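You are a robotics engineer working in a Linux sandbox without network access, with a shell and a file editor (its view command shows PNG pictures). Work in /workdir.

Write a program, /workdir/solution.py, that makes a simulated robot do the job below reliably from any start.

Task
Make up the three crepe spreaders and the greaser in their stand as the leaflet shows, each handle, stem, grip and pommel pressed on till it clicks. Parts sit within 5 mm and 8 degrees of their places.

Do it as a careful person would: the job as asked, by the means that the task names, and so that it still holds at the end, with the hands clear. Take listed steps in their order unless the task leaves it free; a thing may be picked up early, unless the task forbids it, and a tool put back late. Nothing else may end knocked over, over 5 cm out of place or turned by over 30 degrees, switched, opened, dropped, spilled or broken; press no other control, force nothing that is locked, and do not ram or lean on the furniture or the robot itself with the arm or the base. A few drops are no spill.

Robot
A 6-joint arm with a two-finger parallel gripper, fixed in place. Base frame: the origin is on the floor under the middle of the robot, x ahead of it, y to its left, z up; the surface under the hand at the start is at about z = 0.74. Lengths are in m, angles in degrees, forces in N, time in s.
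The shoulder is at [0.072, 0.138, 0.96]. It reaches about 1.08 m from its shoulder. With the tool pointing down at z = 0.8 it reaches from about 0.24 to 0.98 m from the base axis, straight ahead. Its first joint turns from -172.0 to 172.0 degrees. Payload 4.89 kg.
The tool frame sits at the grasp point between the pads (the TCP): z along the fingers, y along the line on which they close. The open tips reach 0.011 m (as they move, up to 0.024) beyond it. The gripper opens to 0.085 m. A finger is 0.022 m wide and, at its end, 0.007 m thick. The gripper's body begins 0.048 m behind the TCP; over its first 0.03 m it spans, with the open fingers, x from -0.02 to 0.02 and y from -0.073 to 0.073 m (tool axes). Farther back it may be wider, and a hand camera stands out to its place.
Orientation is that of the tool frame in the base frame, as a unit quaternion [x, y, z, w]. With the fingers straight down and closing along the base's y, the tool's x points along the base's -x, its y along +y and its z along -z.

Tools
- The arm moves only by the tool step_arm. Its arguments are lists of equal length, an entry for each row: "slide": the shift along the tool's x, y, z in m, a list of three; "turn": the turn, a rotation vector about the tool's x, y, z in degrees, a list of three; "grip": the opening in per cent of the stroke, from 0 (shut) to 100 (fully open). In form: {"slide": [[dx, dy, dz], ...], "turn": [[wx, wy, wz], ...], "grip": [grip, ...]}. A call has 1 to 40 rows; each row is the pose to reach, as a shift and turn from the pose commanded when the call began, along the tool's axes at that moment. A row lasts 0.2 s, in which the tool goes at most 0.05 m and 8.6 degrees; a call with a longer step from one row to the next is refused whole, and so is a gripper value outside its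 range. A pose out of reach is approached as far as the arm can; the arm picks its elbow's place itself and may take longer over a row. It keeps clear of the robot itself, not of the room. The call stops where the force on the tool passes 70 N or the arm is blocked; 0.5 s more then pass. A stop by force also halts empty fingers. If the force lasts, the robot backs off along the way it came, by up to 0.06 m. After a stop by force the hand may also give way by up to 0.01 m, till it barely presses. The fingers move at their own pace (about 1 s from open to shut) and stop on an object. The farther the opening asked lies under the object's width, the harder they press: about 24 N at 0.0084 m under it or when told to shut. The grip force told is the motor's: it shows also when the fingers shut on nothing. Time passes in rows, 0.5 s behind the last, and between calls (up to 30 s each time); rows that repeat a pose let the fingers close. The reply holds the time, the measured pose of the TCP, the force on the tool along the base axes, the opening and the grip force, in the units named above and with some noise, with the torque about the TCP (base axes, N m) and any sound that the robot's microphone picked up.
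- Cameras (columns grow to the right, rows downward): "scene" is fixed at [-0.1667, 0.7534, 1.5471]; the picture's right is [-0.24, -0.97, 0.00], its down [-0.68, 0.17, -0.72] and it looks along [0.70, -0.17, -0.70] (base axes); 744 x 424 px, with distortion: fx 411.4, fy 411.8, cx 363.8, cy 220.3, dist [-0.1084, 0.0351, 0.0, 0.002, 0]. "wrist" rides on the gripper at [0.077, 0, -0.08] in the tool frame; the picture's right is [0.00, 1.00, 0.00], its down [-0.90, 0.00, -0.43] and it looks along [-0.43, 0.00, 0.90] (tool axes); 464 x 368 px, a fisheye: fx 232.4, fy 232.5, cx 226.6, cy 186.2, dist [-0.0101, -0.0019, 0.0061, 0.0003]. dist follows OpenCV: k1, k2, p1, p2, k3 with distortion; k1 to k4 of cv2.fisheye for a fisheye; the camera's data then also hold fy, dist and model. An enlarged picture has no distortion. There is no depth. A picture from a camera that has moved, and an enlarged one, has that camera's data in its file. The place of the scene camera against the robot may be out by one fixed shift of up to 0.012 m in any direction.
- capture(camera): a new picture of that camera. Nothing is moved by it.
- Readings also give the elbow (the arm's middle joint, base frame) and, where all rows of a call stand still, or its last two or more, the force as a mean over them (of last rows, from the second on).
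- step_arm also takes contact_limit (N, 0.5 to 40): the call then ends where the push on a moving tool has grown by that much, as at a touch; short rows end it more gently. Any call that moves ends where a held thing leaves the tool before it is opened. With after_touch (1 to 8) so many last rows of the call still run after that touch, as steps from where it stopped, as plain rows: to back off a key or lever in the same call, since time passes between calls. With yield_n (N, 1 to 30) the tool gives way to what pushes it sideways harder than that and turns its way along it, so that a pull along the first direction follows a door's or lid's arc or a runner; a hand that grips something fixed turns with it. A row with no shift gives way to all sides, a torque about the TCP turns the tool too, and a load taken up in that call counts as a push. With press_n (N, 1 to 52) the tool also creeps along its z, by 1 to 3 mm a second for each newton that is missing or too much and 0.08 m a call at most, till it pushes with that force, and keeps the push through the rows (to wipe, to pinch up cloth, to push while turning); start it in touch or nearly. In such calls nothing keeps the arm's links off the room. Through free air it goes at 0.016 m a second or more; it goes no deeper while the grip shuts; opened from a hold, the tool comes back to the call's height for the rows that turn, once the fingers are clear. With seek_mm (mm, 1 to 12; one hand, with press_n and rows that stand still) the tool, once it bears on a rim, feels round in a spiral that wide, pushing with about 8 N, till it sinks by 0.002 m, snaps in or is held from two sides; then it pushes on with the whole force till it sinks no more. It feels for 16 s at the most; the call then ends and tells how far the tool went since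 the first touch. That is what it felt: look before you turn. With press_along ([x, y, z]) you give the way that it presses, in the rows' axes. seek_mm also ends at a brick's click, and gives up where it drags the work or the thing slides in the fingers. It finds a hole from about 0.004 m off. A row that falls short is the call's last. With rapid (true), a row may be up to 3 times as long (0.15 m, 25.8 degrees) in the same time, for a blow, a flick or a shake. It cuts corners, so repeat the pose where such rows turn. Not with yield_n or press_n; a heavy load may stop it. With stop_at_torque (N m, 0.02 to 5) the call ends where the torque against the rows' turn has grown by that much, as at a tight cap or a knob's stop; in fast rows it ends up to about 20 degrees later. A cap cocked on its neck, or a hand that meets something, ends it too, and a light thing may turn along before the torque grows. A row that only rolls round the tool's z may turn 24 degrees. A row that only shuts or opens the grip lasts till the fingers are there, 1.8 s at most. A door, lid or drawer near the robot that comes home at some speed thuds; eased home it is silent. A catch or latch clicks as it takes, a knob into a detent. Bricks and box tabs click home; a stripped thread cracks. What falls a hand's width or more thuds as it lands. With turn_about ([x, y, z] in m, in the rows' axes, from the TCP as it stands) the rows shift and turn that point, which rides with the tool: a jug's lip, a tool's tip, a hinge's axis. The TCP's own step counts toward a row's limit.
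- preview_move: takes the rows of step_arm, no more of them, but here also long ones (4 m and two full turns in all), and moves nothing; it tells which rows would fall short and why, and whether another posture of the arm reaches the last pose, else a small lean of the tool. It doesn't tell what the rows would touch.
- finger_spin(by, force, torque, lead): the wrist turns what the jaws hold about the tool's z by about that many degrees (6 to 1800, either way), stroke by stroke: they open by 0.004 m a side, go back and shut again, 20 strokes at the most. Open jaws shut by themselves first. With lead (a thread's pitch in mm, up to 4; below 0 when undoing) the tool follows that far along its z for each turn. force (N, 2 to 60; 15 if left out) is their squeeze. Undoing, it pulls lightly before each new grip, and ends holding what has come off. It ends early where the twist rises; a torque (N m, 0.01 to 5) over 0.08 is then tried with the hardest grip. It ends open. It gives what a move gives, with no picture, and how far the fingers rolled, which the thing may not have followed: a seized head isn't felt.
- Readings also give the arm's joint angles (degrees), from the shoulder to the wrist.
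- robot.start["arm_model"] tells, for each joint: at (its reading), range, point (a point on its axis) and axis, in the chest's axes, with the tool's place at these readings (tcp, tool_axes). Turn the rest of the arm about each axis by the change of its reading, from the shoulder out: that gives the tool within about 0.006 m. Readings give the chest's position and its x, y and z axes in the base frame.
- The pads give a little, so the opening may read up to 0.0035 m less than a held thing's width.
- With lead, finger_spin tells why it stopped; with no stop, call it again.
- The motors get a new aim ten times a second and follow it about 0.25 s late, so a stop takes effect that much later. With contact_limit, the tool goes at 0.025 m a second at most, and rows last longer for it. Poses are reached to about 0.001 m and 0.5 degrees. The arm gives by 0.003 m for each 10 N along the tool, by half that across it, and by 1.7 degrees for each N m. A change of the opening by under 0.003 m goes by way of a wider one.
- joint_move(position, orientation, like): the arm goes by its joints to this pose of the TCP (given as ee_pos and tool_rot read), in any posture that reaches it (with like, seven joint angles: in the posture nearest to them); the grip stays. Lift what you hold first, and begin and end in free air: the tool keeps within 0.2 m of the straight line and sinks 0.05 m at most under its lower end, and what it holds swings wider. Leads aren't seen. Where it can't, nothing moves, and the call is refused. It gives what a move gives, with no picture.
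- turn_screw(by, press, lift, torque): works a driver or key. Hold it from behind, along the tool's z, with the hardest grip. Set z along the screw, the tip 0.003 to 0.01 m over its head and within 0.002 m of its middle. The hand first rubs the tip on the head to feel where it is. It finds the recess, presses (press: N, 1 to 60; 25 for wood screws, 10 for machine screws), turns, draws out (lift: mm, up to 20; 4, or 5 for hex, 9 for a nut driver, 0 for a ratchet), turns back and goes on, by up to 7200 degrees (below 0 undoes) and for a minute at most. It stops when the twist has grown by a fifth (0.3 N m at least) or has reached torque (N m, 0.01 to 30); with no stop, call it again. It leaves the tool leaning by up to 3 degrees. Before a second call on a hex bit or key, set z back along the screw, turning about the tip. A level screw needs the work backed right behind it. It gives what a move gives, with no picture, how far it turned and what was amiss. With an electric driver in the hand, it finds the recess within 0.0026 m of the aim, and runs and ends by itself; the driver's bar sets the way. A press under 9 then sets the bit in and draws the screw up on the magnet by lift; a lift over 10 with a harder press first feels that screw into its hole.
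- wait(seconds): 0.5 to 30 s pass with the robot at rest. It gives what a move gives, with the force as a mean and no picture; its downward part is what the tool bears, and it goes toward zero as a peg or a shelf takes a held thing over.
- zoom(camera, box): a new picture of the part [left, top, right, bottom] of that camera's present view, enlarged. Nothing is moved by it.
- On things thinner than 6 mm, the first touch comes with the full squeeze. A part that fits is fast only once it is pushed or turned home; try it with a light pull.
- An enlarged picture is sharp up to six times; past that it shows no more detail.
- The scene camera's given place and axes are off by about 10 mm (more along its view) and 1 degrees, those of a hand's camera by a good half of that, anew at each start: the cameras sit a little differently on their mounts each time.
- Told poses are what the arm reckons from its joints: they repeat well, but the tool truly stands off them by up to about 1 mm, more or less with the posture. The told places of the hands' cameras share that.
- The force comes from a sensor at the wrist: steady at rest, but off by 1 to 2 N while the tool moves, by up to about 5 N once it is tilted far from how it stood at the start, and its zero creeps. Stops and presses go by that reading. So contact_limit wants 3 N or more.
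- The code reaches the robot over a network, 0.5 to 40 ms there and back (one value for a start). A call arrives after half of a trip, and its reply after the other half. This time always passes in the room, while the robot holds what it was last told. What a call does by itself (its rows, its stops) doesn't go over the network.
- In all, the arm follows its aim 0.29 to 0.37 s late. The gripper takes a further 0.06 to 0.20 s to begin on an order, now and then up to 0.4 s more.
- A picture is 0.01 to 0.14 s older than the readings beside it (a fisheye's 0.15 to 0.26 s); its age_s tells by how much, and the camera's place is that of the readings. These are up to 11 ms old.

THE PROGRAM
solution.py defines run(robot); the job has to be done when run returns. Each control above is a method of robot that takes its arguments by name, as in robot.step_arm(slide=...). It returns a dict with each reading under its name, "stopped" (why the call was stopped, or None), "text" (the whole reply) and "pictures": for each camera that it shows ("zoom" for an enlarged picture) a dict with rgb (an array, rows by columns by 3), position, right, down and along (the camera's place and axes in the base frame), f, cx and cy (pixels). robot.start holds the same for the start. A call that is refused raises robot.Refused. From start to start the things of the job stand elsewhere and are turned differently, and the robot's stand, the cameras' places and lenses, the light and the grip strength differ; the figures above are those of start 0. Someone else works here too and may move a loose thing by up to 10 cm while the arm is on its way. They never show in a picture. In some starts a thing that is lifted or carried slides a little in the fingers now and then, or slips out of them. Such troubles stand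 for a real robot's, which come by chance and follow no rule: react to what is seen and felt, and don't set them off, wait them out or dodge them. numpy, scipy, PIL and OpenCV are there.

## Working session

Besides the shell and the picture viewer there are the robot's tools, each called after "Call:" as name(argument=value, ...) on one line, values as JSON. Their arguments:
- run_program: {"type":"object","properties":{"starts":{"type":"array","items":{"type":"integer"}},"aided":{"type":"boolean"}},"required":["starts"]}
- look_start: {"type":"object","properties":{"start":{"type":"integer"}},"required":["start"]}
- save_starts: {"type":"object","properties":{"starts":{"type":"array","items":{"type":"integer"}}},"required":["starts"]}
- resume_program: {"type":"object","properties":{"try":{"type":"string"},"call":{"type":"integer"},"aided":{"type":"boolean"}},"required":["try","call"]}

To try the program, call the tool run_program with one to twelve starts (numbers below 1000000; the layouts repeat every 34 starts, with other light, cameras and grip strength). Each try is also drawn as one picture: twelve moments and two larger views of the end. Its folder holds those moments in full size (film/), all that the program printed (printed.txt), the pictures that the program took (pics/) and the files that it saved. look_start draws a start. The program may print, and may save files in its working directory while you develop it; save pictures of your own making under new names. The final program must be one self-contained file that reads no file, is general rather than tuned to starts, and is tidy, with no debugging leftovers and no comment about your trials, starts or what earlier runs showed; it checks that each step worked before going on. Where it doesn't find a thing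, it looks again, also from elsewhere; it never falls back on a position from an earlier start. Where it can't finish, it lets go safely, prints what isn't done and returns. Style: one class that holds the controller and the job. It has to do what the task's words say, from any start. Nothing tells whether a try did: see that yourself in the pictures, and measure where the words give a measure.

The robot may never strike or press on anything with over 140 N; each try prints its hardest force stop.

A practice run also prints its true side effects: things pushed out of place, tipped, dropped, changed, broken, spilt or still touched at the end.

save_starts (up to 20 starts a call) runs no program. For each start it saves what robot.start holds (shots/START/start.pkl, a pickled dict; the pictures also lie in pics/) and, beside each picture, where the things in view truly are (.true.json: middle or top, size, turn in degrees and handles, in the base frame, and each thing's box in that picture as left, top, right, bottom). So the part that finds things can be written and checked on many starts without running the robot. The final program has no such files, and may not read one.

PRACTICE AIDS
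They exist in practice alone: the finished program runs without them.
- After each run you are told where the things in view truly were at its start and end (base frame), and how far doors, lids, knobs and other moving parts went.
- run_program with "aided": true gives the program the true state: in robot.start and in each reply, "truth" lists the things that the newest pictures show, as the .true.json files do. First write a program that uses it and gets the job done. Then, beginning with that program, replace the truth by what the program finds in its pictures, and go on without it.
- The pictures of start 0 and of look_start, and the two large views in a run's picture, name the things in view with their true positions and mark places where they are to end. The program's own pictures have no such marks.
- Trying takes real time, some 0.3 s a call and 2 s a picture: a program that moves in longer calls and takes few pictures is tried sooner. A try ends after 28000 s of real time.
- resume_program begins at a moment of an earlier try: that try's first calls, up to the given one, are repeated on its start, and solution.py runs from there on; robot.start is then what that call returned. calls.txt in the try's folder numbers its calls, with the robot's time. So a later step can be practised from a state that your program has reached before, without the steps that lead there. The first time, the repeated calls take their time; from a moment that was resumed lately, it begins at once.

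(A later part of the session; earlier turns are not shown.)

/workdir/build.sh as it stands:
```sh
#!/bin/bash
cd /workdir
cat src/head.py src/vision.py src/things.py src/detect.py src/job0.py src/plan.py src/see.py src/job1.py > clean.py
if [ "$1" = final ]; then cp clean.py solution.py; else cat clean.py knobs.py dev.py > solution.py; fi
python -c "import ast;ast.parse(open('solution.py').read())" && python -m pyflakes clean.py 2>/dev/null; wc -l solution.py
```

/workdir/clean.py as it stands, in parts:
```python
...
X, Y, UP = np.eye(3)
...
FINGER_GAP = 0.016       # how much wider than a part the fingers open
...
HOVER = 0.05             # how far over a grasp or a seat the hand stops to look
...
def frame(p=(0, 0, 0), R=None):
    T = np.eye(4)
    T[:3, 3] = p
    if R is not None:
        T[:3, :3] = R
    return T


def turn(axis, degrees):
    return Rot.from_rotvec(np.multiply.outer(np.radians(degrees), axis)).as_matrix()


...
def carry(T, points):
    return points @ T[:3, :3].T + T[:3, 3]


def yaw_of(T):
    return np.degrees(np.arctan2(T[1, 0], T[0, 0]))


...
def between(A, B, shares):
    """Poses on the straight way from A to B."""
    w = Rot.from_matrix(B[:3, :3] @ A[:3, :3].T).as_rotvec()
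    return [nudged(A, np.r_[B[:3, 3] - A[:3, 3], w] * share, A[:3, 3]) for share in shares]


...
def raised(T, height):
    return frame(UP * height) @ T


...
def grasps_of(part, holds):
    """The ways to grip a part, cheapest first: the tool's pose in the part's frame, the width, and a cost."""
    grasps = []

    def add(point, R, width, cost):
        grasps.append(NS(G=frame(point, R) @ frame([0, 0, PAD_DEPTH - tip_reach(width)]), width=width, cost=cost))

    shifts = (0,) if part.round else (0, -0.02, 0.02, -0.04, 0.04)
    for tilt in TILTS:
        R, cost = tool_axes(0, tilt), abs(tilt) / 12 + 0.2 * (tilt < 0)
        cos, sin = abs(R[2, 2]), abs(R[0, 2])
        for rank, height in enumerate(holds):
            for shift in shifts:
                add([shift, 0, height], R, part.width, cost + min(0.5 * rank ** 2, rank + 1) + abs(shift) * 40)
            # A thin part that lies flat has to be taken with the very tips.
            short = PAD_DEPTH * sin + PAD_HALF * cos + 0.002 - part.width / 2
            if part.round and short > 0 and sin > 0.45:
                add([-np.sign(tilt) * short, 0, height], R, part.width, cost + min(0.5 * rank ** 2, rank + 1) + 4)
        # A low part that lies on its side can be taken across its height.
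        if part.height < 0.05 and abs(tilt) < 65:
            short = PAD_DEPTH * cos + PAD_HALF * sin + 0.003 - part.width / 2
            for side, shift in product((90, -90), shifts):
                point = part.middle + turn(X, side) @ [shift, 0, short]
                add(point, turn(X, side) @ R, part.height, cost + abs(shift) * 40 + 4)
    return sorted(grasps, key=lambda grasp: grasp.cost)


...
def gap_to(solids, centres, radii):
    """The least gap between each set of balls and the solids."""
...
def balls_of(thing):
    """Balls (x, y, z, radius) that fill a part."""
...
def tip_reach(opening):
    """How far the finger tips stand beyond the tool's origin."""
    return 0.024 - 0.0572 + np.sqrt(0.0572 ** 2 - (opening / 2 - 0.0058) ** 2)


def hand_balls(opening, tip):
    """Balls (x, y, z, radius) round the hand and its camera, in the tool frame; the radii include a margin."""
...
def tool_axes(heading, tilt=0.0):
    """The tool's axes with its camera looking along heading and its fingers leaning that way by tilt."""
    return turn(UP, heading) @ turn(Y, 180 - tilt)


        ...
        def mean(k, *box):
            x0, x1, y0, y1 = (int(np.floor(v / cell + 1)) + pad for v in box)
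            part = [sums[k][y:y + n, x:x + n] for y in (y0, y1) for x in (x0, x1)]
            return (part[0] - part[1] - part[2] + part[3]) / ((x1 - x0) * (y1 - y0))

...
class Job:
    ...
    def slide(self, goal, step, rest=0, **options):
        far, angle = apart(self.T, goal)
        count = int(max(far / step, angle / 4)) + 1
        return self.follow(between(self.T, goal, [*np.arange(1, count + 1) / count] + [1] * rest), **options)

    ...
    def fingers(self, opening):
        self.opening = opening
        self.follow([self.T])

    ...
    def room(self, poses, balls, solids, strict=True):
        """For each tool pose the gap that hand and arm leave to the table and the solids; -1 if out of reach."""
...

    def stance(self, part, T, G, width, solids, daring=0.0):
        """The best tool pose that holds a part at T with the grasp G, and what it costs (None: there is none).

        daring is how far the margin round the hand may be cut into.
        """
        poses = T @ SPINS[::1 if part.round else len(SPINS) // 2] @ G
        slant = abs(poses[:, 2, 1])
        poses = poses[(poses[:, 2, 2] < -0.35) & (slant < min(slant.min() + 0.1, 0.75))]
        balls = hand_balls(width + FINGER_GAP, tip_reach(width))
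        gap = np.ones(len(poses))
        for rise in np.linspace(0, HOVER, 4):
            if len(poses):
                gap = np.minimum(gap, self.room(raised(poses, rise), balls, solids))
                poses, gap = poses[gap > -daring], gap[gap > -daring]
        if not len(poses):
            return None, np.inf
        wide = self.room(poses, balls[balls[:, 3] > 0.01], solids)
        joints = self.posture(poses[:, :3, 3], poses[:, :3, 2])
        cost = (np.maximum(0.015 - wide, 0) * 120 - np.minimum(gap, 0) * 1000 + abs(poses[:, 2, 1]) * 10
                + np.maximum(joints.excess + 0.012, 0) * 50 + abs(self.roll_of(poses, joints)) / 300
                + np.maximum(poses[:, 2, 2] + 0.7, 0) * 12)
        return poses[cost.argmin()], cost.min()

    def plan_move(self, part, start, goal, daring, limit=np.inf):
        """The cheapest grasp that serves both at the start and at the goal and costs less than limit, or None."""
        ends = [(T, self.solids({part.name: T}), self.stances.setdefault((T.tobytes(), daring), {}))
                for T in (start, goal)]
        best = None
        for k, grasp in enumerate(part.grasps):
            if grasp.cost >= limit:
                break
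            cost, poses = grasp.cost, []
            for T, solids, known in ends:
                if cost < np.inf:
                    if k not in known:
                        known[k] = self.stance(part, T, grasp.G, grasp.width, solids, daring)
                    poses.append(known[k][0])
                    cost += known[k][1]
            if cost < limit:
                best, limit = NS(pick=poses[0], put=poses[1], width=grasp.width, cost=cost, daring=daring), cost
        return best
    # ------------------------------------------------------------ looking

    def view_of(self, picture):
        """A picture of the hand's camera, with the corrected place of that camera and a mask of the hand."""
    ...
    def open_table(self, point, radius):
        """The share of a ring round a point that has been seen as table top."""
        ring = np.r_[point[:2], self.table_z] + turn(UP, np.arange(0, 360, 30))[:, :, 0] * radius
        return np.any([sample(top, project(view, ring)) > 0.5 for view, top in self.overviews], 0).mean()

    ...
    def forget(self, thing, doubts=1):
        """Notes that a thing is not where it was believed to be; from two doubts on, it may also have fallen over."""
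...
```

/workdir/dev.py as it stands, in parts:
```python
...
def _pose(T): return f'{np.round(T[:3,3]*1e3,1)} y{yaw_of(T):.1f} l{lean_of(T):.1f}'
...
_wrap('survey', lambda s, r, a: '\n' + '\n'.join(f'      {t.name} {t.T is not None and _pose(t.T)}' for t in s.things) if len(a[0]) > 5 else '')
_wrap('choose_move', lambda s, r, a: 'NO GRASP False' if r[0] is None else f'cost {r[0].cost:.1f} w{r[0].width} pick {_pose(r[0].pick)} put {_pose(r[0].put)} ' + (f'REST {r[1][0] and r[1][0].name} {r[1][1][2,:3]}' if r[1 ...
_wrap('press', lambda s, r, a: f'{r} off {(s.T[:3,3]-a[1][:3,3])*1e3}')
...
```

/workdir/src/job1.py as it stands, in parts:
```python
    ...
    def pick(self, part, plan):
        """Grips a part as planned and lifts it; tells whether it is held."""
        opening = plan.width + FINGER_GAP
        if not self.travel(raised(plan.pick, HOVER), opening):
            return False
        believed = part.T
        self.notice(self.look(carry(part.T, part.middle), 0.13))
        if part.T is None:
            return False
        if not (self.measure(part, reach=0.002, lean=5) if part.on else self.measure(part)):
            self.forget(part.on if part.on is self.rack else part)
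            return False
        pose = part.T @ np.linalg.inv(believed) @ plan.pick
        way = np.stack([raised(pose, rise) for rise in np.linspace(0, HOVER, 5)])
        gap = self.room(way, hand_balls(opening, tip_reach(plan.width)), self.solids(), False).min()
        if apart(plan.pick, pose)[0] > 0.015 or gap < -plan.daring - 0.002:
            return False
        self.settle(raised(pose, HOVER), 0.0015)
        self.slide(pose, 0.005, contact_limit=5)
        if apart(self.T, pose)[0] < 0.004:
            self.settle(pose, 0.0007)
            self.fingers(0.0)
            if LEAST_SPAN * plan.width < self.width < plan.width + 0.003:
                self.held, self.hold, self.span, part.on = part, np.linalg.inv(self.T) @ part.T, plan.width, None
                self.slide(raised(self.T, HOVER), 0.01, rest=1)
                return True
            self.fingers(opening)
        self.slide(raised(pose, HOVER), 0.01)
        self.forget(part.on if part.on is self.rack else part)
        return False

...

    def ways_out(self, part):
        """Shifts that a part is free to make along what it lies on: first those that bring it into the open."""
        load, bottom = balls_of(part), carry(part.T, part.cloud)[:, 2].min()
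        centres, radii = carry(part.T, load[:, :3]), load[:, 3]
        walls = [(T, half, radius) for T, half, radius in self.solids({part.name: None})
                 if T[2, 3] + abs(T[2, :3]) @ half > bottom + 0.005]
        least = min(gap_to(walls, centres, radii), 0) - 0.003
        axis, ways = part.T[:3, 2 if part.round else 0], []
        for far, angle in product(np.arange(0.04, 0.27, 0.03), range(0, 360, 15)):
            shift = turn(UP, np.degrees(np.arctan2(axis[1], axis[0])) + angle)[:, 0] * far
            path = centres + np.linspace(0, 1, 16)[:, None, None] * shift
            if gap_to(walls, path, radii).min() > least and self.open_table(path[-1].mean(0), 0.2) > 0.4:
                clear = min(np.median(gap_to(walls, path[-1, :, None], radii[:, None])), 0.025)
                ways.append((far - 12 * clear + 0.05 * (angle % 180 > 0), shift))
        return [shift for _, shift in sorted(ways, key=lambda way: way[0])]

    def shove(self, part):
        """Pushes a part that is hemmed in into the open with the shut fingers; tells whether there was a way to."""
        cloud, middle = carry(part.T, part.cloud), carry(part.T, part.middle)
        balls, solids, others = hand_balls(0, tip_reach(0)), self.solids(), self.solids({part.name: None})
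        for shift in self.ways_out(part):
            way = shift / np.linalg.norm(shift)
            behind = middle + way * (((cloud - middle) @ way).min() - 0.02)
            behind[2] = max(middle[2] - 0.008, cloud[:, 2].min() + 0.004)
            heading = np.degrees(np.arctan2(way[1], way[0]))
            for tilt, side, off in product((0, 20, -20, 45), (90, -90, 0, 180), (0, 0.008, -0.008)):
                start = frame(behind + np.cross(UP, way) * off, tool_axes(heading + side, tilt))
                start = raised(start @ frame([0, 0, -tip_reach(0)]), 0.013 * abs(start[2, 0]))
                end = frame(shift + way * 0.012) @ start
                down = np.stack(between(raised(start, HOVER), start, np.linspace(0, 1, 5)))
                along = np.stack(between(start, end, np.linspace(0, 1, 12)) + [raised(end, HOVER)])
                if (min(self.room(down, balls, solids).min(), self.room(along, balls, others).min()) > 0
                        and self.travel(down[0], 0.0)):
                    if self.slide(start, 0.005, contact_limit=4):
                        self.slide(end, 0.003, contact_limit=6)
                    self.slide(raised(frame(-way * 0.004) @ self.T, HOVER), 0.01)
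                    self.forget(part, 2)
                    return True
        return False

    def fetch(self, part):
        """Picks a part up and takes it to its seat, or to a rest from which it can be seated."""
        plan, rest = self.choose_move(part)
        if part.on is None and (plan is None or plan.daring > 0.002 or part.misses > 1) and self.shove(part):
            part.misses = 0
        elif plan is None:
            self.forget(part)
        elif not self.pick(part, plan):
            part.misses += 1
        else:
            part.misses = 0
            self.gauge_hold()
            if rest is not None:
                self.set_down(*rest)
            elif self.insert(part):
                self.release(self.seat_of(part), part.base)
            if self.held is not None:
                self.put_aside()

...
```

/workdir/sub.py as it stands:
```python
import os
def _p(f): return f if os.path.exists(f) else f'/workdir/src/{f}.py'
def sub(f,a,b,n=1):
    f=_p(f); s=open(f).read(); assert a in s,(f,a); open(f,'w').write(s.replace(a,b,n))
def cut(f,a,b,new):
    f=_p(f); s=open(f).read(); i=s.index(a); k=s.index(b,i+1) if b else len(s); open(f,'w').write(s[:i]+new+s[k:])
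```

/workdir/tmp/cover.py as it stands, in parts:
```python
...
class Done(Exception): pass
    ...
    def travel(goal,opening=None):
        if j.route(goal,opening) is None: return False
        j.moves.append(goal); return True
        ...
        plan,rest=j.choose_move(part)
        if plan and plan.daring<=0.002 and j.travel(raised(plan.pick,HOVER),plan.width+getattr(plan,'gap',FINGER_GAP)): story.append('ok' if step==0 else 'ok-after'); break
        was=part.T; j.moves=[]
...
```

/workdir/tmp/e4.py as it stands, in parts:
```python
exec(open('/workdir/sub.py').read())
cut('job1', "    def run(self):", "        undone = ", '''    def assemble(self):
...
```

```bash
cd /workdir && cp -r src src_v19 && cat > tmp/e5.py <<'E'
exec(open('/workdir/sub.py').read())
sub('plan', "def stance(self, part, T, G, width, solids, daring=0.0):", "def stance(self, part, T, G, width, solids, daring=0.0, spare=FINGER_GAP):")
sub('plan', "daring is how far the margin round the hand may be cut into.", "daring is how far the margin round the hand may be cut into, spare how much wider than the part it opens.")
sub('plan', "hand_balls(width + FINGER_GAP, tip_reach(width))", "hand_balls(width + spare, tip_reach(width))")
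cut('plan', "    def plan_move(", None, '''    def plan_move(self, part, start, goal, daring, limit=np.inf):
        """The cheapest grasp that serves at the start and at the goal, if there is one, for less than limit; or None."""
        spares = (FINGER_GAP / 2 if daring else FINGER_GAP, FINGER_GAP)
        ends = [(T, spare, self.solids({part.name: T}), self.stances.setdefault((T.tobytes(), daring, spare), {}))
                for T, spare in zip((start, goal), spares) if T is not None]
        best = None
        for k, grasp in enumerate(part.grasps):
            if grasp.cost >= limit:
                break
            cost, poses = grasp.cost, []
            for T, spare, solids, known in ends:
                if cost < limit:
                    if k not in known:
                        known[k] = self.stance(part, T, grasp.G, grasp.width, solids, daring, spare)
                    poses.append(known[k][0])
                    cost += known[k][1]
            if cost < limit:
                best = NS(pick=poses[0], width=grasp.width, opening=grasp.width + spares[0], cost=cost, daring=daring)
                limit = cost
        return best
''')
sub('job1', '''        opening = plan.width + FINGER_GAP
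        if not self.travel(raised(plan.pick, HOVER), opening):''', '''        if not self.travel(raised(plan.pick, HOVER), plan.opening):''')
sub('job1', "hand_balls(opening, tip_reach(plan.width))", "hand_balls(plan.opening, tip_reach(plan.width))")
sub('job1', "            self.fingers(opening)\n", "            self.fingers(plan.opening)\n")
sub('dev.py', " put {_pose(r[0].put)} ", " dare {r[0].daring} ")
cut('job1', "    def ways_out(self", "    def fetch(self", '''    def ways_out(self, part):
        """Shifts that a part is free to make along what it lies on: first those after which it can be gripped."""
        load, bottom = balls_of(part), carry(part.T, part.cloud)[:, 2].min()
        centres, radii = carry(part.T, load[:, :3]), load[:, 3]
        walls = [(T, half, radius) for T, half, radius in self.solids({part.name: None})
                 if T[2, 3] + abs(T[2, :3]) @ half > bottom + 0.005]
        least = min(gap_to(walls, centres, radii), 0) - 0.003
        axis, ways = part.T[:3, 2 if part.round else 0], []
        headings = [yaw_of(self.stand.T) + angle for angle in range(0, 360, 90)]
        headings += [np.degrees(np.arctan2(axis[1], axis[0])) + angle for angle in range(0, 360, 30)]
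        for far, (rank, heading) in product(np.arange(0.03, 0.27, 0.03), enumerate(headings)):
            shift = turn(UP, heading)[:, 0] * far
            path = centres + np.linspace(0, 1, 16)[:, None, None] * shift
            if gap_to(walls, path, radii).min() > least and self.open_table(path[-1].mean(0), 0.2) > 0.4:
                clear = min(np.median(gap_to(walls, path[-1, :, None], radii[:, None])), 0.025)
                ways.append((far - 12 * clear + 0.05 * (rank not in (4, 10)), shift))
        return [shift for _, shift in sorted(ways, key=lambda way: way[0])]

    def plan_shove(self, part, shift):
        """The poses between which the shut fingers can push a part by a shift, or None."""
        cloud, middle = carry(part.T, part.cloud), carry(part.T, part.middle)
        balls, solids, others = hand_balls(0, tip_reach(0)), self.solids(), self.solids({part.name: None})
        way = shift / np.linalg.norm(shift)
        behind = middle + way * (((cloud - middle) @ way).min() - 0.02)
        behind[2] = max(middle[2] - 0.008, cloud[:, 2].min() + 0.004)
        heading = np.degrees(np.arctan2(way[1], way[0]))
        for tilt, side, off in product((0, 20, -20, 45, 60), (90, -90, 0, 180, 45, -45), (0, 0.008, -0.008)):
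            start = frame(behind + np.cross(UP, way) * off, tool_axes(heading + side, tilt))
            start = raised(start @ frame([0, 0, -tip_reach(0)]), 0.013 * abs(start[2, 0]))
            end = frame(shift + way * 0.012) @ start
            down = np.stack(between(raised(start, HOVER), start, np.linspace(0, 1, 5)))
            along = np.stack(between(start, end, np.linspace(0, 1, 12)) + [raised(end, HOVER)])
            if self.room(down, balls, solids).min() > 0 and self.room(along, balls, others).min() > 0:
                return start, end
        return None

    def shove(self, part):
        """Pushes a part that is hemmed in into the open with the shut fingers; tells whether there was a way to."""
        ways = self.ways_out(part)
        for choosy, shift in product((True, False), ways):
            stroke = self.plan_shove(part, shift)
            if stroke is None or (choosy and not self.plan_move(part, frame(shift) @ part.T, None, 0.0)):
                continue
            if self.travel(raised(stroke[0], HOVER), 0.0):
                if self.slide(stroke[0], 0.005, contact_limit=4):
                    self.slide(stroke[1], 0.003, contact_limit=6)
                self.slide(raised(frame(-0.004 * shift / np.linalg.norm(shift)) @ self.T, HOVER), 0.01)
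                self.forget(part, 2)
                return True
        return False

''')
sub('tmp/cover.py', "plan.width+getattr(plan,'gap',FINGER_GAP)", "plan.opening")
E
python tmp/e5.py && ./build.sh && (timeout 560 python tmp/cover.py "red grip" 1 30 > tmp/c1.txt 2>&1 &); timeout 560 python tmp/cover.py "black pommel" 2 30 > tmp/c2.txt 2>&1; sleep 5; cat tmp/c1.txt tmp/c2.txt
```

```text
1981 solution.py
76 [-86.  61.  49.] up [-0.  0. -1.] ['shove3', 'shove3', 'shove3', 'shove3'] 49s
70 [-81.  66.  49.] up [-0.  0. -1.] ['shove3', 'shove3', 'shove3', 'shove3'] 42s
73 [-90. -21.  49.] up [0. 0. 1.] ['shove3', 'shove3', 'shove3', 'shove3'] 43s
red grip stand {'ok': 27, 'shove3': 3}
75 [ 51. -22.  50.] up [-1.   0.  -0.1] ['shove6', 'shove6', 'shove6', 'shove6'] 60s
75 [-12.  80.  50.] up [-1.   0.  -0.1] ['shove6', 'ok-after'] 22s
78 [-15. -36.  48.] up [0. 0. 1.] ['shove3', 'shove3', 'NONE'] 23s
72 [-81. -12.  48.] up [-0.  0. -1.] ['shove3', 'daring'] 12s
77 [-15.  61.  48.] up [0. 0. 1.] ['shove3', 'shove3', 'shove3', 'shove3'] 38s
71 [-72.  -6.  47.] up [-0.9  0.   0.4] ['shove3', 'shove3', 'shove3', 'shove3'] 43s
75 [ -7. -64.  47.] up [-0.9  0.   0.4] ['shove6', 'shove21', 'ok-after'] 10s
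black pommel stand {'ok': 23, 'shove6': 1, 'ok-after': 2, 'NONE': 1, 'daring': 1, 'shove3': 2}
```

```bash
cd /workdir && cat > tmp/e6.py <<'E'
exec(open('/workdir/sub.py').read())
sub('things', '''        # A low part that lies on its side''', '''        # Between two bars, only the upper end of a grip is to be had.
        if part.kind == 'grip' and cos > 0.8:
            add(part.middle - UP * np.sign(R[2, 2]) * (part.height / 2 + 0.004), R, part.width, cost + 6)
        # A low part that lies on its side''')
cut('job1', "        way = shift / np.linalg.norm(shift)\n        behind", "    def shove(self", '''        way = shift / np.linalg.norm(shift)
        behind = middle + way * ((cloud - middle) @ way).min()
        behind[2] = max(middle[2] - 0.008, cloud[:, 2].min() + 0.004)
        heading = np.degrees(np.arctan2(way[1], way[0]))
        strokes = []
        for run_up, tilt, side, off in product((0.02, 0.035), (0, 15, -15, 30, -30, 45, 60), (90, -90, 0, 180, 45, -45),
                                               (0, 0.008, -0.008)):
            start = frame(behind - way * run_up + np.cross(UP, way) * off, tool_axes(heading + side, tilt))
            start = raised(start @ frame([0, 0, -tip_reach(0)]), 0.013 * abs(start[2, 0]))
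            strokes.append([start, frame(shift + way * 0.012) @ start])
        strokes = np.array(strokes)
        for share, rise in [(0, rise) for rise in np.linspace(0, HOVER, 5)] + [(1, HOVER)] + [
                (share, 0) for share in np.linspace(1, 0.1, 10)]:
            if len(strokes):
                poses = raised(strokes[:, 0] + share * (strokes[:, 1] - strokes[:, 0]), rise)
                strokes = strokes[self.room(poses, balls, others if share else solids) > 0]
        return strokes[0] if len(strokes) else None

''')
E
python tmp/e6.py && ./build.sh && (timeout 560 python tmp/cover.py "red grip" 1 40 > tmp/c1.txt 2>&1 &); timeout 560 python tmp/cover.py "black pommel" 2 30 > tmp/c2.txt 2>&1; sleep 5; cat tmp/c1.txt tmp/c2.txt
```

```text
1988 solution.py
76 [-86.  61.  49.] up [-0.  0. -1.] ['shove12', 'ok-after'] 10s
70 [-81.  66.  49.] up [-0.  0. -1.] ['shove3', 'shove3', 'shove3', 'shove3'] 52s
73 [-90. -21.  49.] up [0. 0. 1.] ['shove3', 'shove3', 'ok-after'] 16s
74 [-81.  81.  49.] up [-0.  0. -1.] ['shove3', 'shove27', 'ok-after'] 11s
red grip stand {'ok': 36, 'ok-after': 3, 'shove3': 1}
75 [ 51. -22.  50.] up [-1.   0.  -0.1] ['shove6', 'shove6', 'shove6', 'shove6'] 34s
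75 [-12.  80.  50.] up [-1.   0.  -0.1] ['shove6', 'ok-after'] 24s
78 [-15. -36.  48.] up [0. 0. 1.] ['shove3', 'shove3', 'shove3', 'shove3'] 22s
72 [-81. -12.  48.] up [-0.  0. -1.] ['shove3', 'shove3', 'NONE'] 11s
77 [-15.  61.  48.] up [0. 0. 1.] ['shove3', 'shove3', 'shove3', 'shove3'] 27s
71 [-72.  -6.  47.] up [-0.9  0.   0.4] ['shove3', 'shove3', 'shove3', 'shove3'] 34s
75 [ -7. -64.  47.] up [-0.9  0.   0.4] ['shove6', 'shove21', 'ok-after'] 6s
black pommel stand {'ok': 23, 'shove6': 1, 'ok-after': 2, 'shove3': 3, 'NONE': 1}
```

```bash
cd /workdir && ls && wc -l src/*.py && cat knobs.py && cat build.sh && cat dev.py
```

```text
base.py
build.sh
clean.py
dev.py
ev.sh
knobs.py
lg.sh
mont.py
pics
runs
shots
solution.py
src
src_v13
src_v14
src_v16
src_v17
src_v19
start0
sub.py
tmp
   187 src/detect.py
    48 src/head.py
   168 src/job0.py
   413 src/job1.py
   111 src/plan.py
   445 src/see.py
   202 src/things.py
   269 src/vision.py
  1843 total

PATIENCE, SEED, DROP_ROWS, SKIP = 700, 1, (3, 30), ()
DROPS = {}
#!/bin/bash
cd /workdir
cat src/head.py src/vision.py src/things.py src/detect.py src/job0.py src/plan.py src/see.py src/job1.py > clean.py
if [ "$1" = final ]; then cp clean.py solution.py; else cat clean.py knobs.py dev.py > solution.py; fi
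python -c "import ast;ast.parse(open('solution.py').read())" && python -m pyflakes clean.py 2>/dev/null; wc -l solution.py


# ================================================================ DEV ONLY
import time as _time, pickle as _pickle, os as _os, traceback as _tb
np.set_printoptions(precision=2, suppress=True, linewidth=200)
_D = NS(n=0, views=[], job=None, truth={}, t0=_time.time(), fits=0)
def _pose(T): return f'{np.round(T[:3,3]*1e3,1)} y{yaw_of(T):.1f} l{lean_of(T):.1f}'
_D.file = open('log.txt', 'w', buffering=1); _D.was = {}; _D.rel = None
def _log(*a): print(f'[{getattr(_D,"time",0):.0f}s c{getattr(_D,"calls",0)}]', *a, file=_D.file)
_print = print
def print(*a, **k):
    _print(*a, **k)
    if not k: _log('SAY', *a)
def _watch(self, reply):
    for t in reply.get('truth') or []:
        n = t['name'].replace('spreader ', ''); c = np.array(t['centre'])
        if self.held is not None and self.held.name == n:
            rel = carry(np.linalg.inv(self.T), c)
            if _D.rel is not None and _D.rel[0] == n and np.linalg.norm(rel - _D.rel[1]) > 0.0035: _log('TRUTH SLID', n, (rel - _D.rel[1]) * 1e3); _D.rel = None
            if _D.rel is None or _D.rel[0] != n: _D.rel = (n, rel)
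            _D.was.pop(n, None)
        else:
            if _D.rel is not None and _D.rel[0] == n: _D.rel = None; _log('TRUTH LET GO', n, c * 1e3, np.array(t.get('size', 0)) * 1e3)
            if n in _D.was and np.linalg.norm(c - _D.was[n]) > 0.004: _log('TRUTH MOVED', n, _D.was[n] * 1e3, c * 1e3)
            _D.was[n] = c
_note = Job.note
def _note2(self, reply):
    _D.time = reply.get('time', 0)
    for t in reply.get('truth') or []: _D.truth[t['name'].replace('spreader ', '')] = t
    r = _note(self, reply); _watch(self, reply)
    if reply.get('stopped') or reply.get('heard'):
        _log('   ', _pose(self.T), 'F', reply['wrist_force'], 'w', reply['grip_width'], (reply.get('stopped') or '')[:70], reply.get('heard') or '')
    return r
Job.note = _note2
_view_of = Job.view_of
def _view_of2(self, picture):
    v = _view_of(self, picture); _D.n += 1; v.n = _D.n; v.marks = []
    _flush(); _D.views.append(v)
    _os.makedirs('v', exist_ok=True)
    _pickle.dump(dict(picture={k: x for k, x in picture.items()}, T=self.T, width=self.width, mount=self.mount, table=self.table, table_z=self.table_z,
                      held=self.held and self.held.name, span=self.span, truth=dict(_D.truth), hold=self.hold, things={t.name: (t.T, t.on and t.on.name, t.home) for t in self.things}), open(f'v/{v.n:03d}.pkl', 'wb'))
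    return v
Job.view_of = _view_of2
def _flush(keep=3):
    while len(_D.views) > keep:
        v = _D.views.pop(0)
        im = np.ascontiguousarray(v.rgb.astype(np.uint8)[..., ::-1])
        cs, _ = cv2.findContours(v.hand.copy(), cv2.RETR_LIST, cv2.CHAIN_APPROX_NONE); cv2.drawContours(im, cs, -1, (255, 0, 255), 1)
        for k, (pts, text, share) in enumerate(v.marks[-6:]):
            for u in pts[::2]:
                if abs(u).max() < 2000: cv2.circle(im, (int(round(u[0])), int(round(u[1]))), 0, (0, 255, 0) if share > 0.55 else (0, 0, 255), 2)
            cv2.putText(im, text, (3, 30 + 14 * k), 0, 0.45, (255, 255, 0), 1)
        cv2.putText(im, str(v.n), (3, 14), 0, 0.5, (0, 255, 255), 2)
        cv2.imwrite(f'v/{v.n:03d}.jpg', im)
_fit = fit
def fit(sights, thing, T, slack, reach, floor=-np.inf, about=None):
    r = _fit(sights, thing, T, slack, reach, floor, about)
    v, covers = sights[0]
    if hasattr(v, 'marks') and not getattr(_D, 'quiet', 0):
        e = edges(v, thing, r.T, 0.0007, v.hand | paint(v, covers, 3), floor)
        v.marks.append((project(v, e.points), f'{thing.name} {r.share:.2f}/{r.count}', r.share))
        c = carry(r.T, thing.middle); t = _D.truth.get({'rack': 'drilled block'}.get(thing.name, thing.name))
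        _log(f'  v{v.n} fit {thing.name} {r.share:.2f}/{r.count} {_pose(r.T)} d{(c-carry(T,thing.middle))*1e3} a{apart(T,r.T)[1]:.1f}', f'err{(c-t["centre"])*1e3}' if t else '')
    return r
def _wrap(name, show=None):
    f = getattr(Job, name, None)
    if f is None: return
    def g(self, *a, **k):
        t = _time.process_time(); r = f(self, *a, **k)
        _log(name, *[x.name for x in a if hasattr(x, 'name')], show(self, r, a) if show else (r if isinstance(r, (bool, np.bool_, str)) else ''), f'cpu{_time.process_time()-t:.1f}')
        return r
    setattr(Job, name, g)
_wrap('calibrate', lambda s, r, a: f'{s.mount[:3,3]*1e3} {Rot.from_matrix(s.mount[:3,:3]).as_rotvec(degrees=True)} stand {_pose(s.stand.T)}')
_wrap('survey', lambda s, r, a: '\n' + '\n'.join(f'      {t.name} {t.T is not None and _pose(t.T)}' for t in s.things) if len(a[0]) > 5 else '')
_wrap('choose_move', lambda s, r, a: 'NO GRASP False' if r[0] is None else f'cost {r[0].cost:.1f} w{r[0].width} pick {_pose(r[0].pick)} dare {r[0].daring} ' + (f'REST {r[1][0] and r[1][0].name} {r[1][1][2,:3]}' if r[1] else ''))
_wrap('press', lambda s, r, a: f'{r} off {(s.T[:3,3]-a[1][:3,3])*1e3}')
_wrap('gauge_hold', lambda s, r, a: f'{r} hold {s.hold[:3,3]*1e3} axis {s.hold[:3,2]*57.3}')
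for _n in ('measure_base', 'put_aside', 'install', 'find_stand', 'find_leaflet', 'read_rack', 'forget', 'pick', 'place', 'insert', 'set_down', 'confirm', 'push', 'review', 'sticks', 'shove'): _wrap(_n)
_study = Job.study
def _study2(self, parts, points):
    if not parts: return
    _D.quiet = 1; t0 = _time.process_time(); n = _D.n; _study(self, parts, points); _D.quiet = 0
    _pickle.dump(dict(parts=[p.name for p in parts], points=points, views=list(range(n + 1, _D.n + 1)), found={p.name: p.T for p in parts}), open(f'v/study{n+1:03d}.pk', 'wb'))
    for p in parts:
        t = _D.truth.get(p.name)
        _log('STUDY', f'v{n+1}', p.name, 'none' if p.T is None else f'{carry(p.T, p.middle)*1e3} up {p.T[2,:3]} on {p.on and p.on.name} err {t and (carry(p.T, p.middle) - t["centre"])*1e3}', f'cpu{_time.process_time()-t0:.1f}')
        for v in _D.views if p.T is not None else []:
            if v.n > n: v.marks.append((project(v, outline(v, p, p.T)[0]), p.name, 1))
Job.study = _study2

_explore = Job.explore
def _trace(f):
    def g(*a):
        try: return f(*a)
        except Exception as e:
            if 'patience' in str(e): raise SystemExit
            if type(e) is not RuntimeError: print(_tb.format_exc(limit=-3))
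            raise
    return g
for _n in ('explore', 'install', 'review'): setattr(Job, _n, _trace(getattr(Job, _n)))
_install = Job.install
def _install2(self, part):
    _D.mark = _D.time; _D.job = self
    _D.drop = int(_D.rng.integers(*DROP_ROWS)) if _D.rng.uniform() < DROPS.get(part.kind, 0) else None
    if part.kind in SKIP: return
    _install(self, part); _D.mark = 1e9
Job.install = _install2
_route = Job.route
def _route2(self, goal, opening=None):
    r = _route(self, goal, opening)
    if r is None: _log('NO ROUTE', _pose(self.T), '->', _pose(goal))
    return r
Job.route = _route2
_examine = Job.examine
def _examine2(self, view, thing, *a, **k):
    r = _examine(self, view, thing, *a, **k); print(f'          v{view.n} {thing.name} share {r.share:.2f}/{r.count} fill {r.fill:.2f} shown {r.shown:.2f} hole {r.hole:.2f} good {r.good} up {r.T[2,:3]}', file=_D.file); return r
Job.examine = _examine2
class _Spy:
    def __init__(s, r): s.r = r; s.start = r.start; s.Refused = r.Refused
    def __getattr__(s, name):
        def call(**k):
            if getattr(_D, 'time', 0) - getattr(_D, 'mark', 1e9) > PATIENCE: raise Exception('DEV patience')
            if name == 'step_arm' and getattr(_D, 'drop', None) is not None and _D.job.held is not None and 'contact_limit' not in k:
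                n = len(k['grip'])
                if _D.drop < n:
                    m = _D.drop + 2; wide = min(100, 100 * (_D.job.span + 0.012) / STROKE)
                    s.r.step_arm(slide=k['slide'][:m], turn=k['turn'][:m], grip=([0] * _D.drop + [wide] * 2)[:min(m, n)])
                    reply = dict(s.r.step_arm(slide=[[0, 0, 0]], turn=[[0, 0, 0]], grip=[0])); reply['stopped'] = 'DEV DROP'
                    _D.drop = None; _D.calls += 2
                    return reply
                _D.drop -= n
            reply = getattr(s.r, name)(**k); _D.calls = getattr(_D, 'calls', 0) + 1
            for t in reply.get('truth') or []: _D.truth[t['name'].replace('spreader ', '')] = t
            return reply
        return call
_run = run
def run(robot):
    _D.rng = np.random.default_rng(int(robot.start['pictures']['scene']['rgb'].sum()) + SEED)
    try: _run(_Spy(robot))
    except SystemExit: print('DEV patience')
    except Exception as e: print(_tb.format_exc(limit=-3))
    _flush(0); print('real', round(_time.time() - _D.t0), 'cpu', round(_time.process_time()), 'views', _D.n)
```

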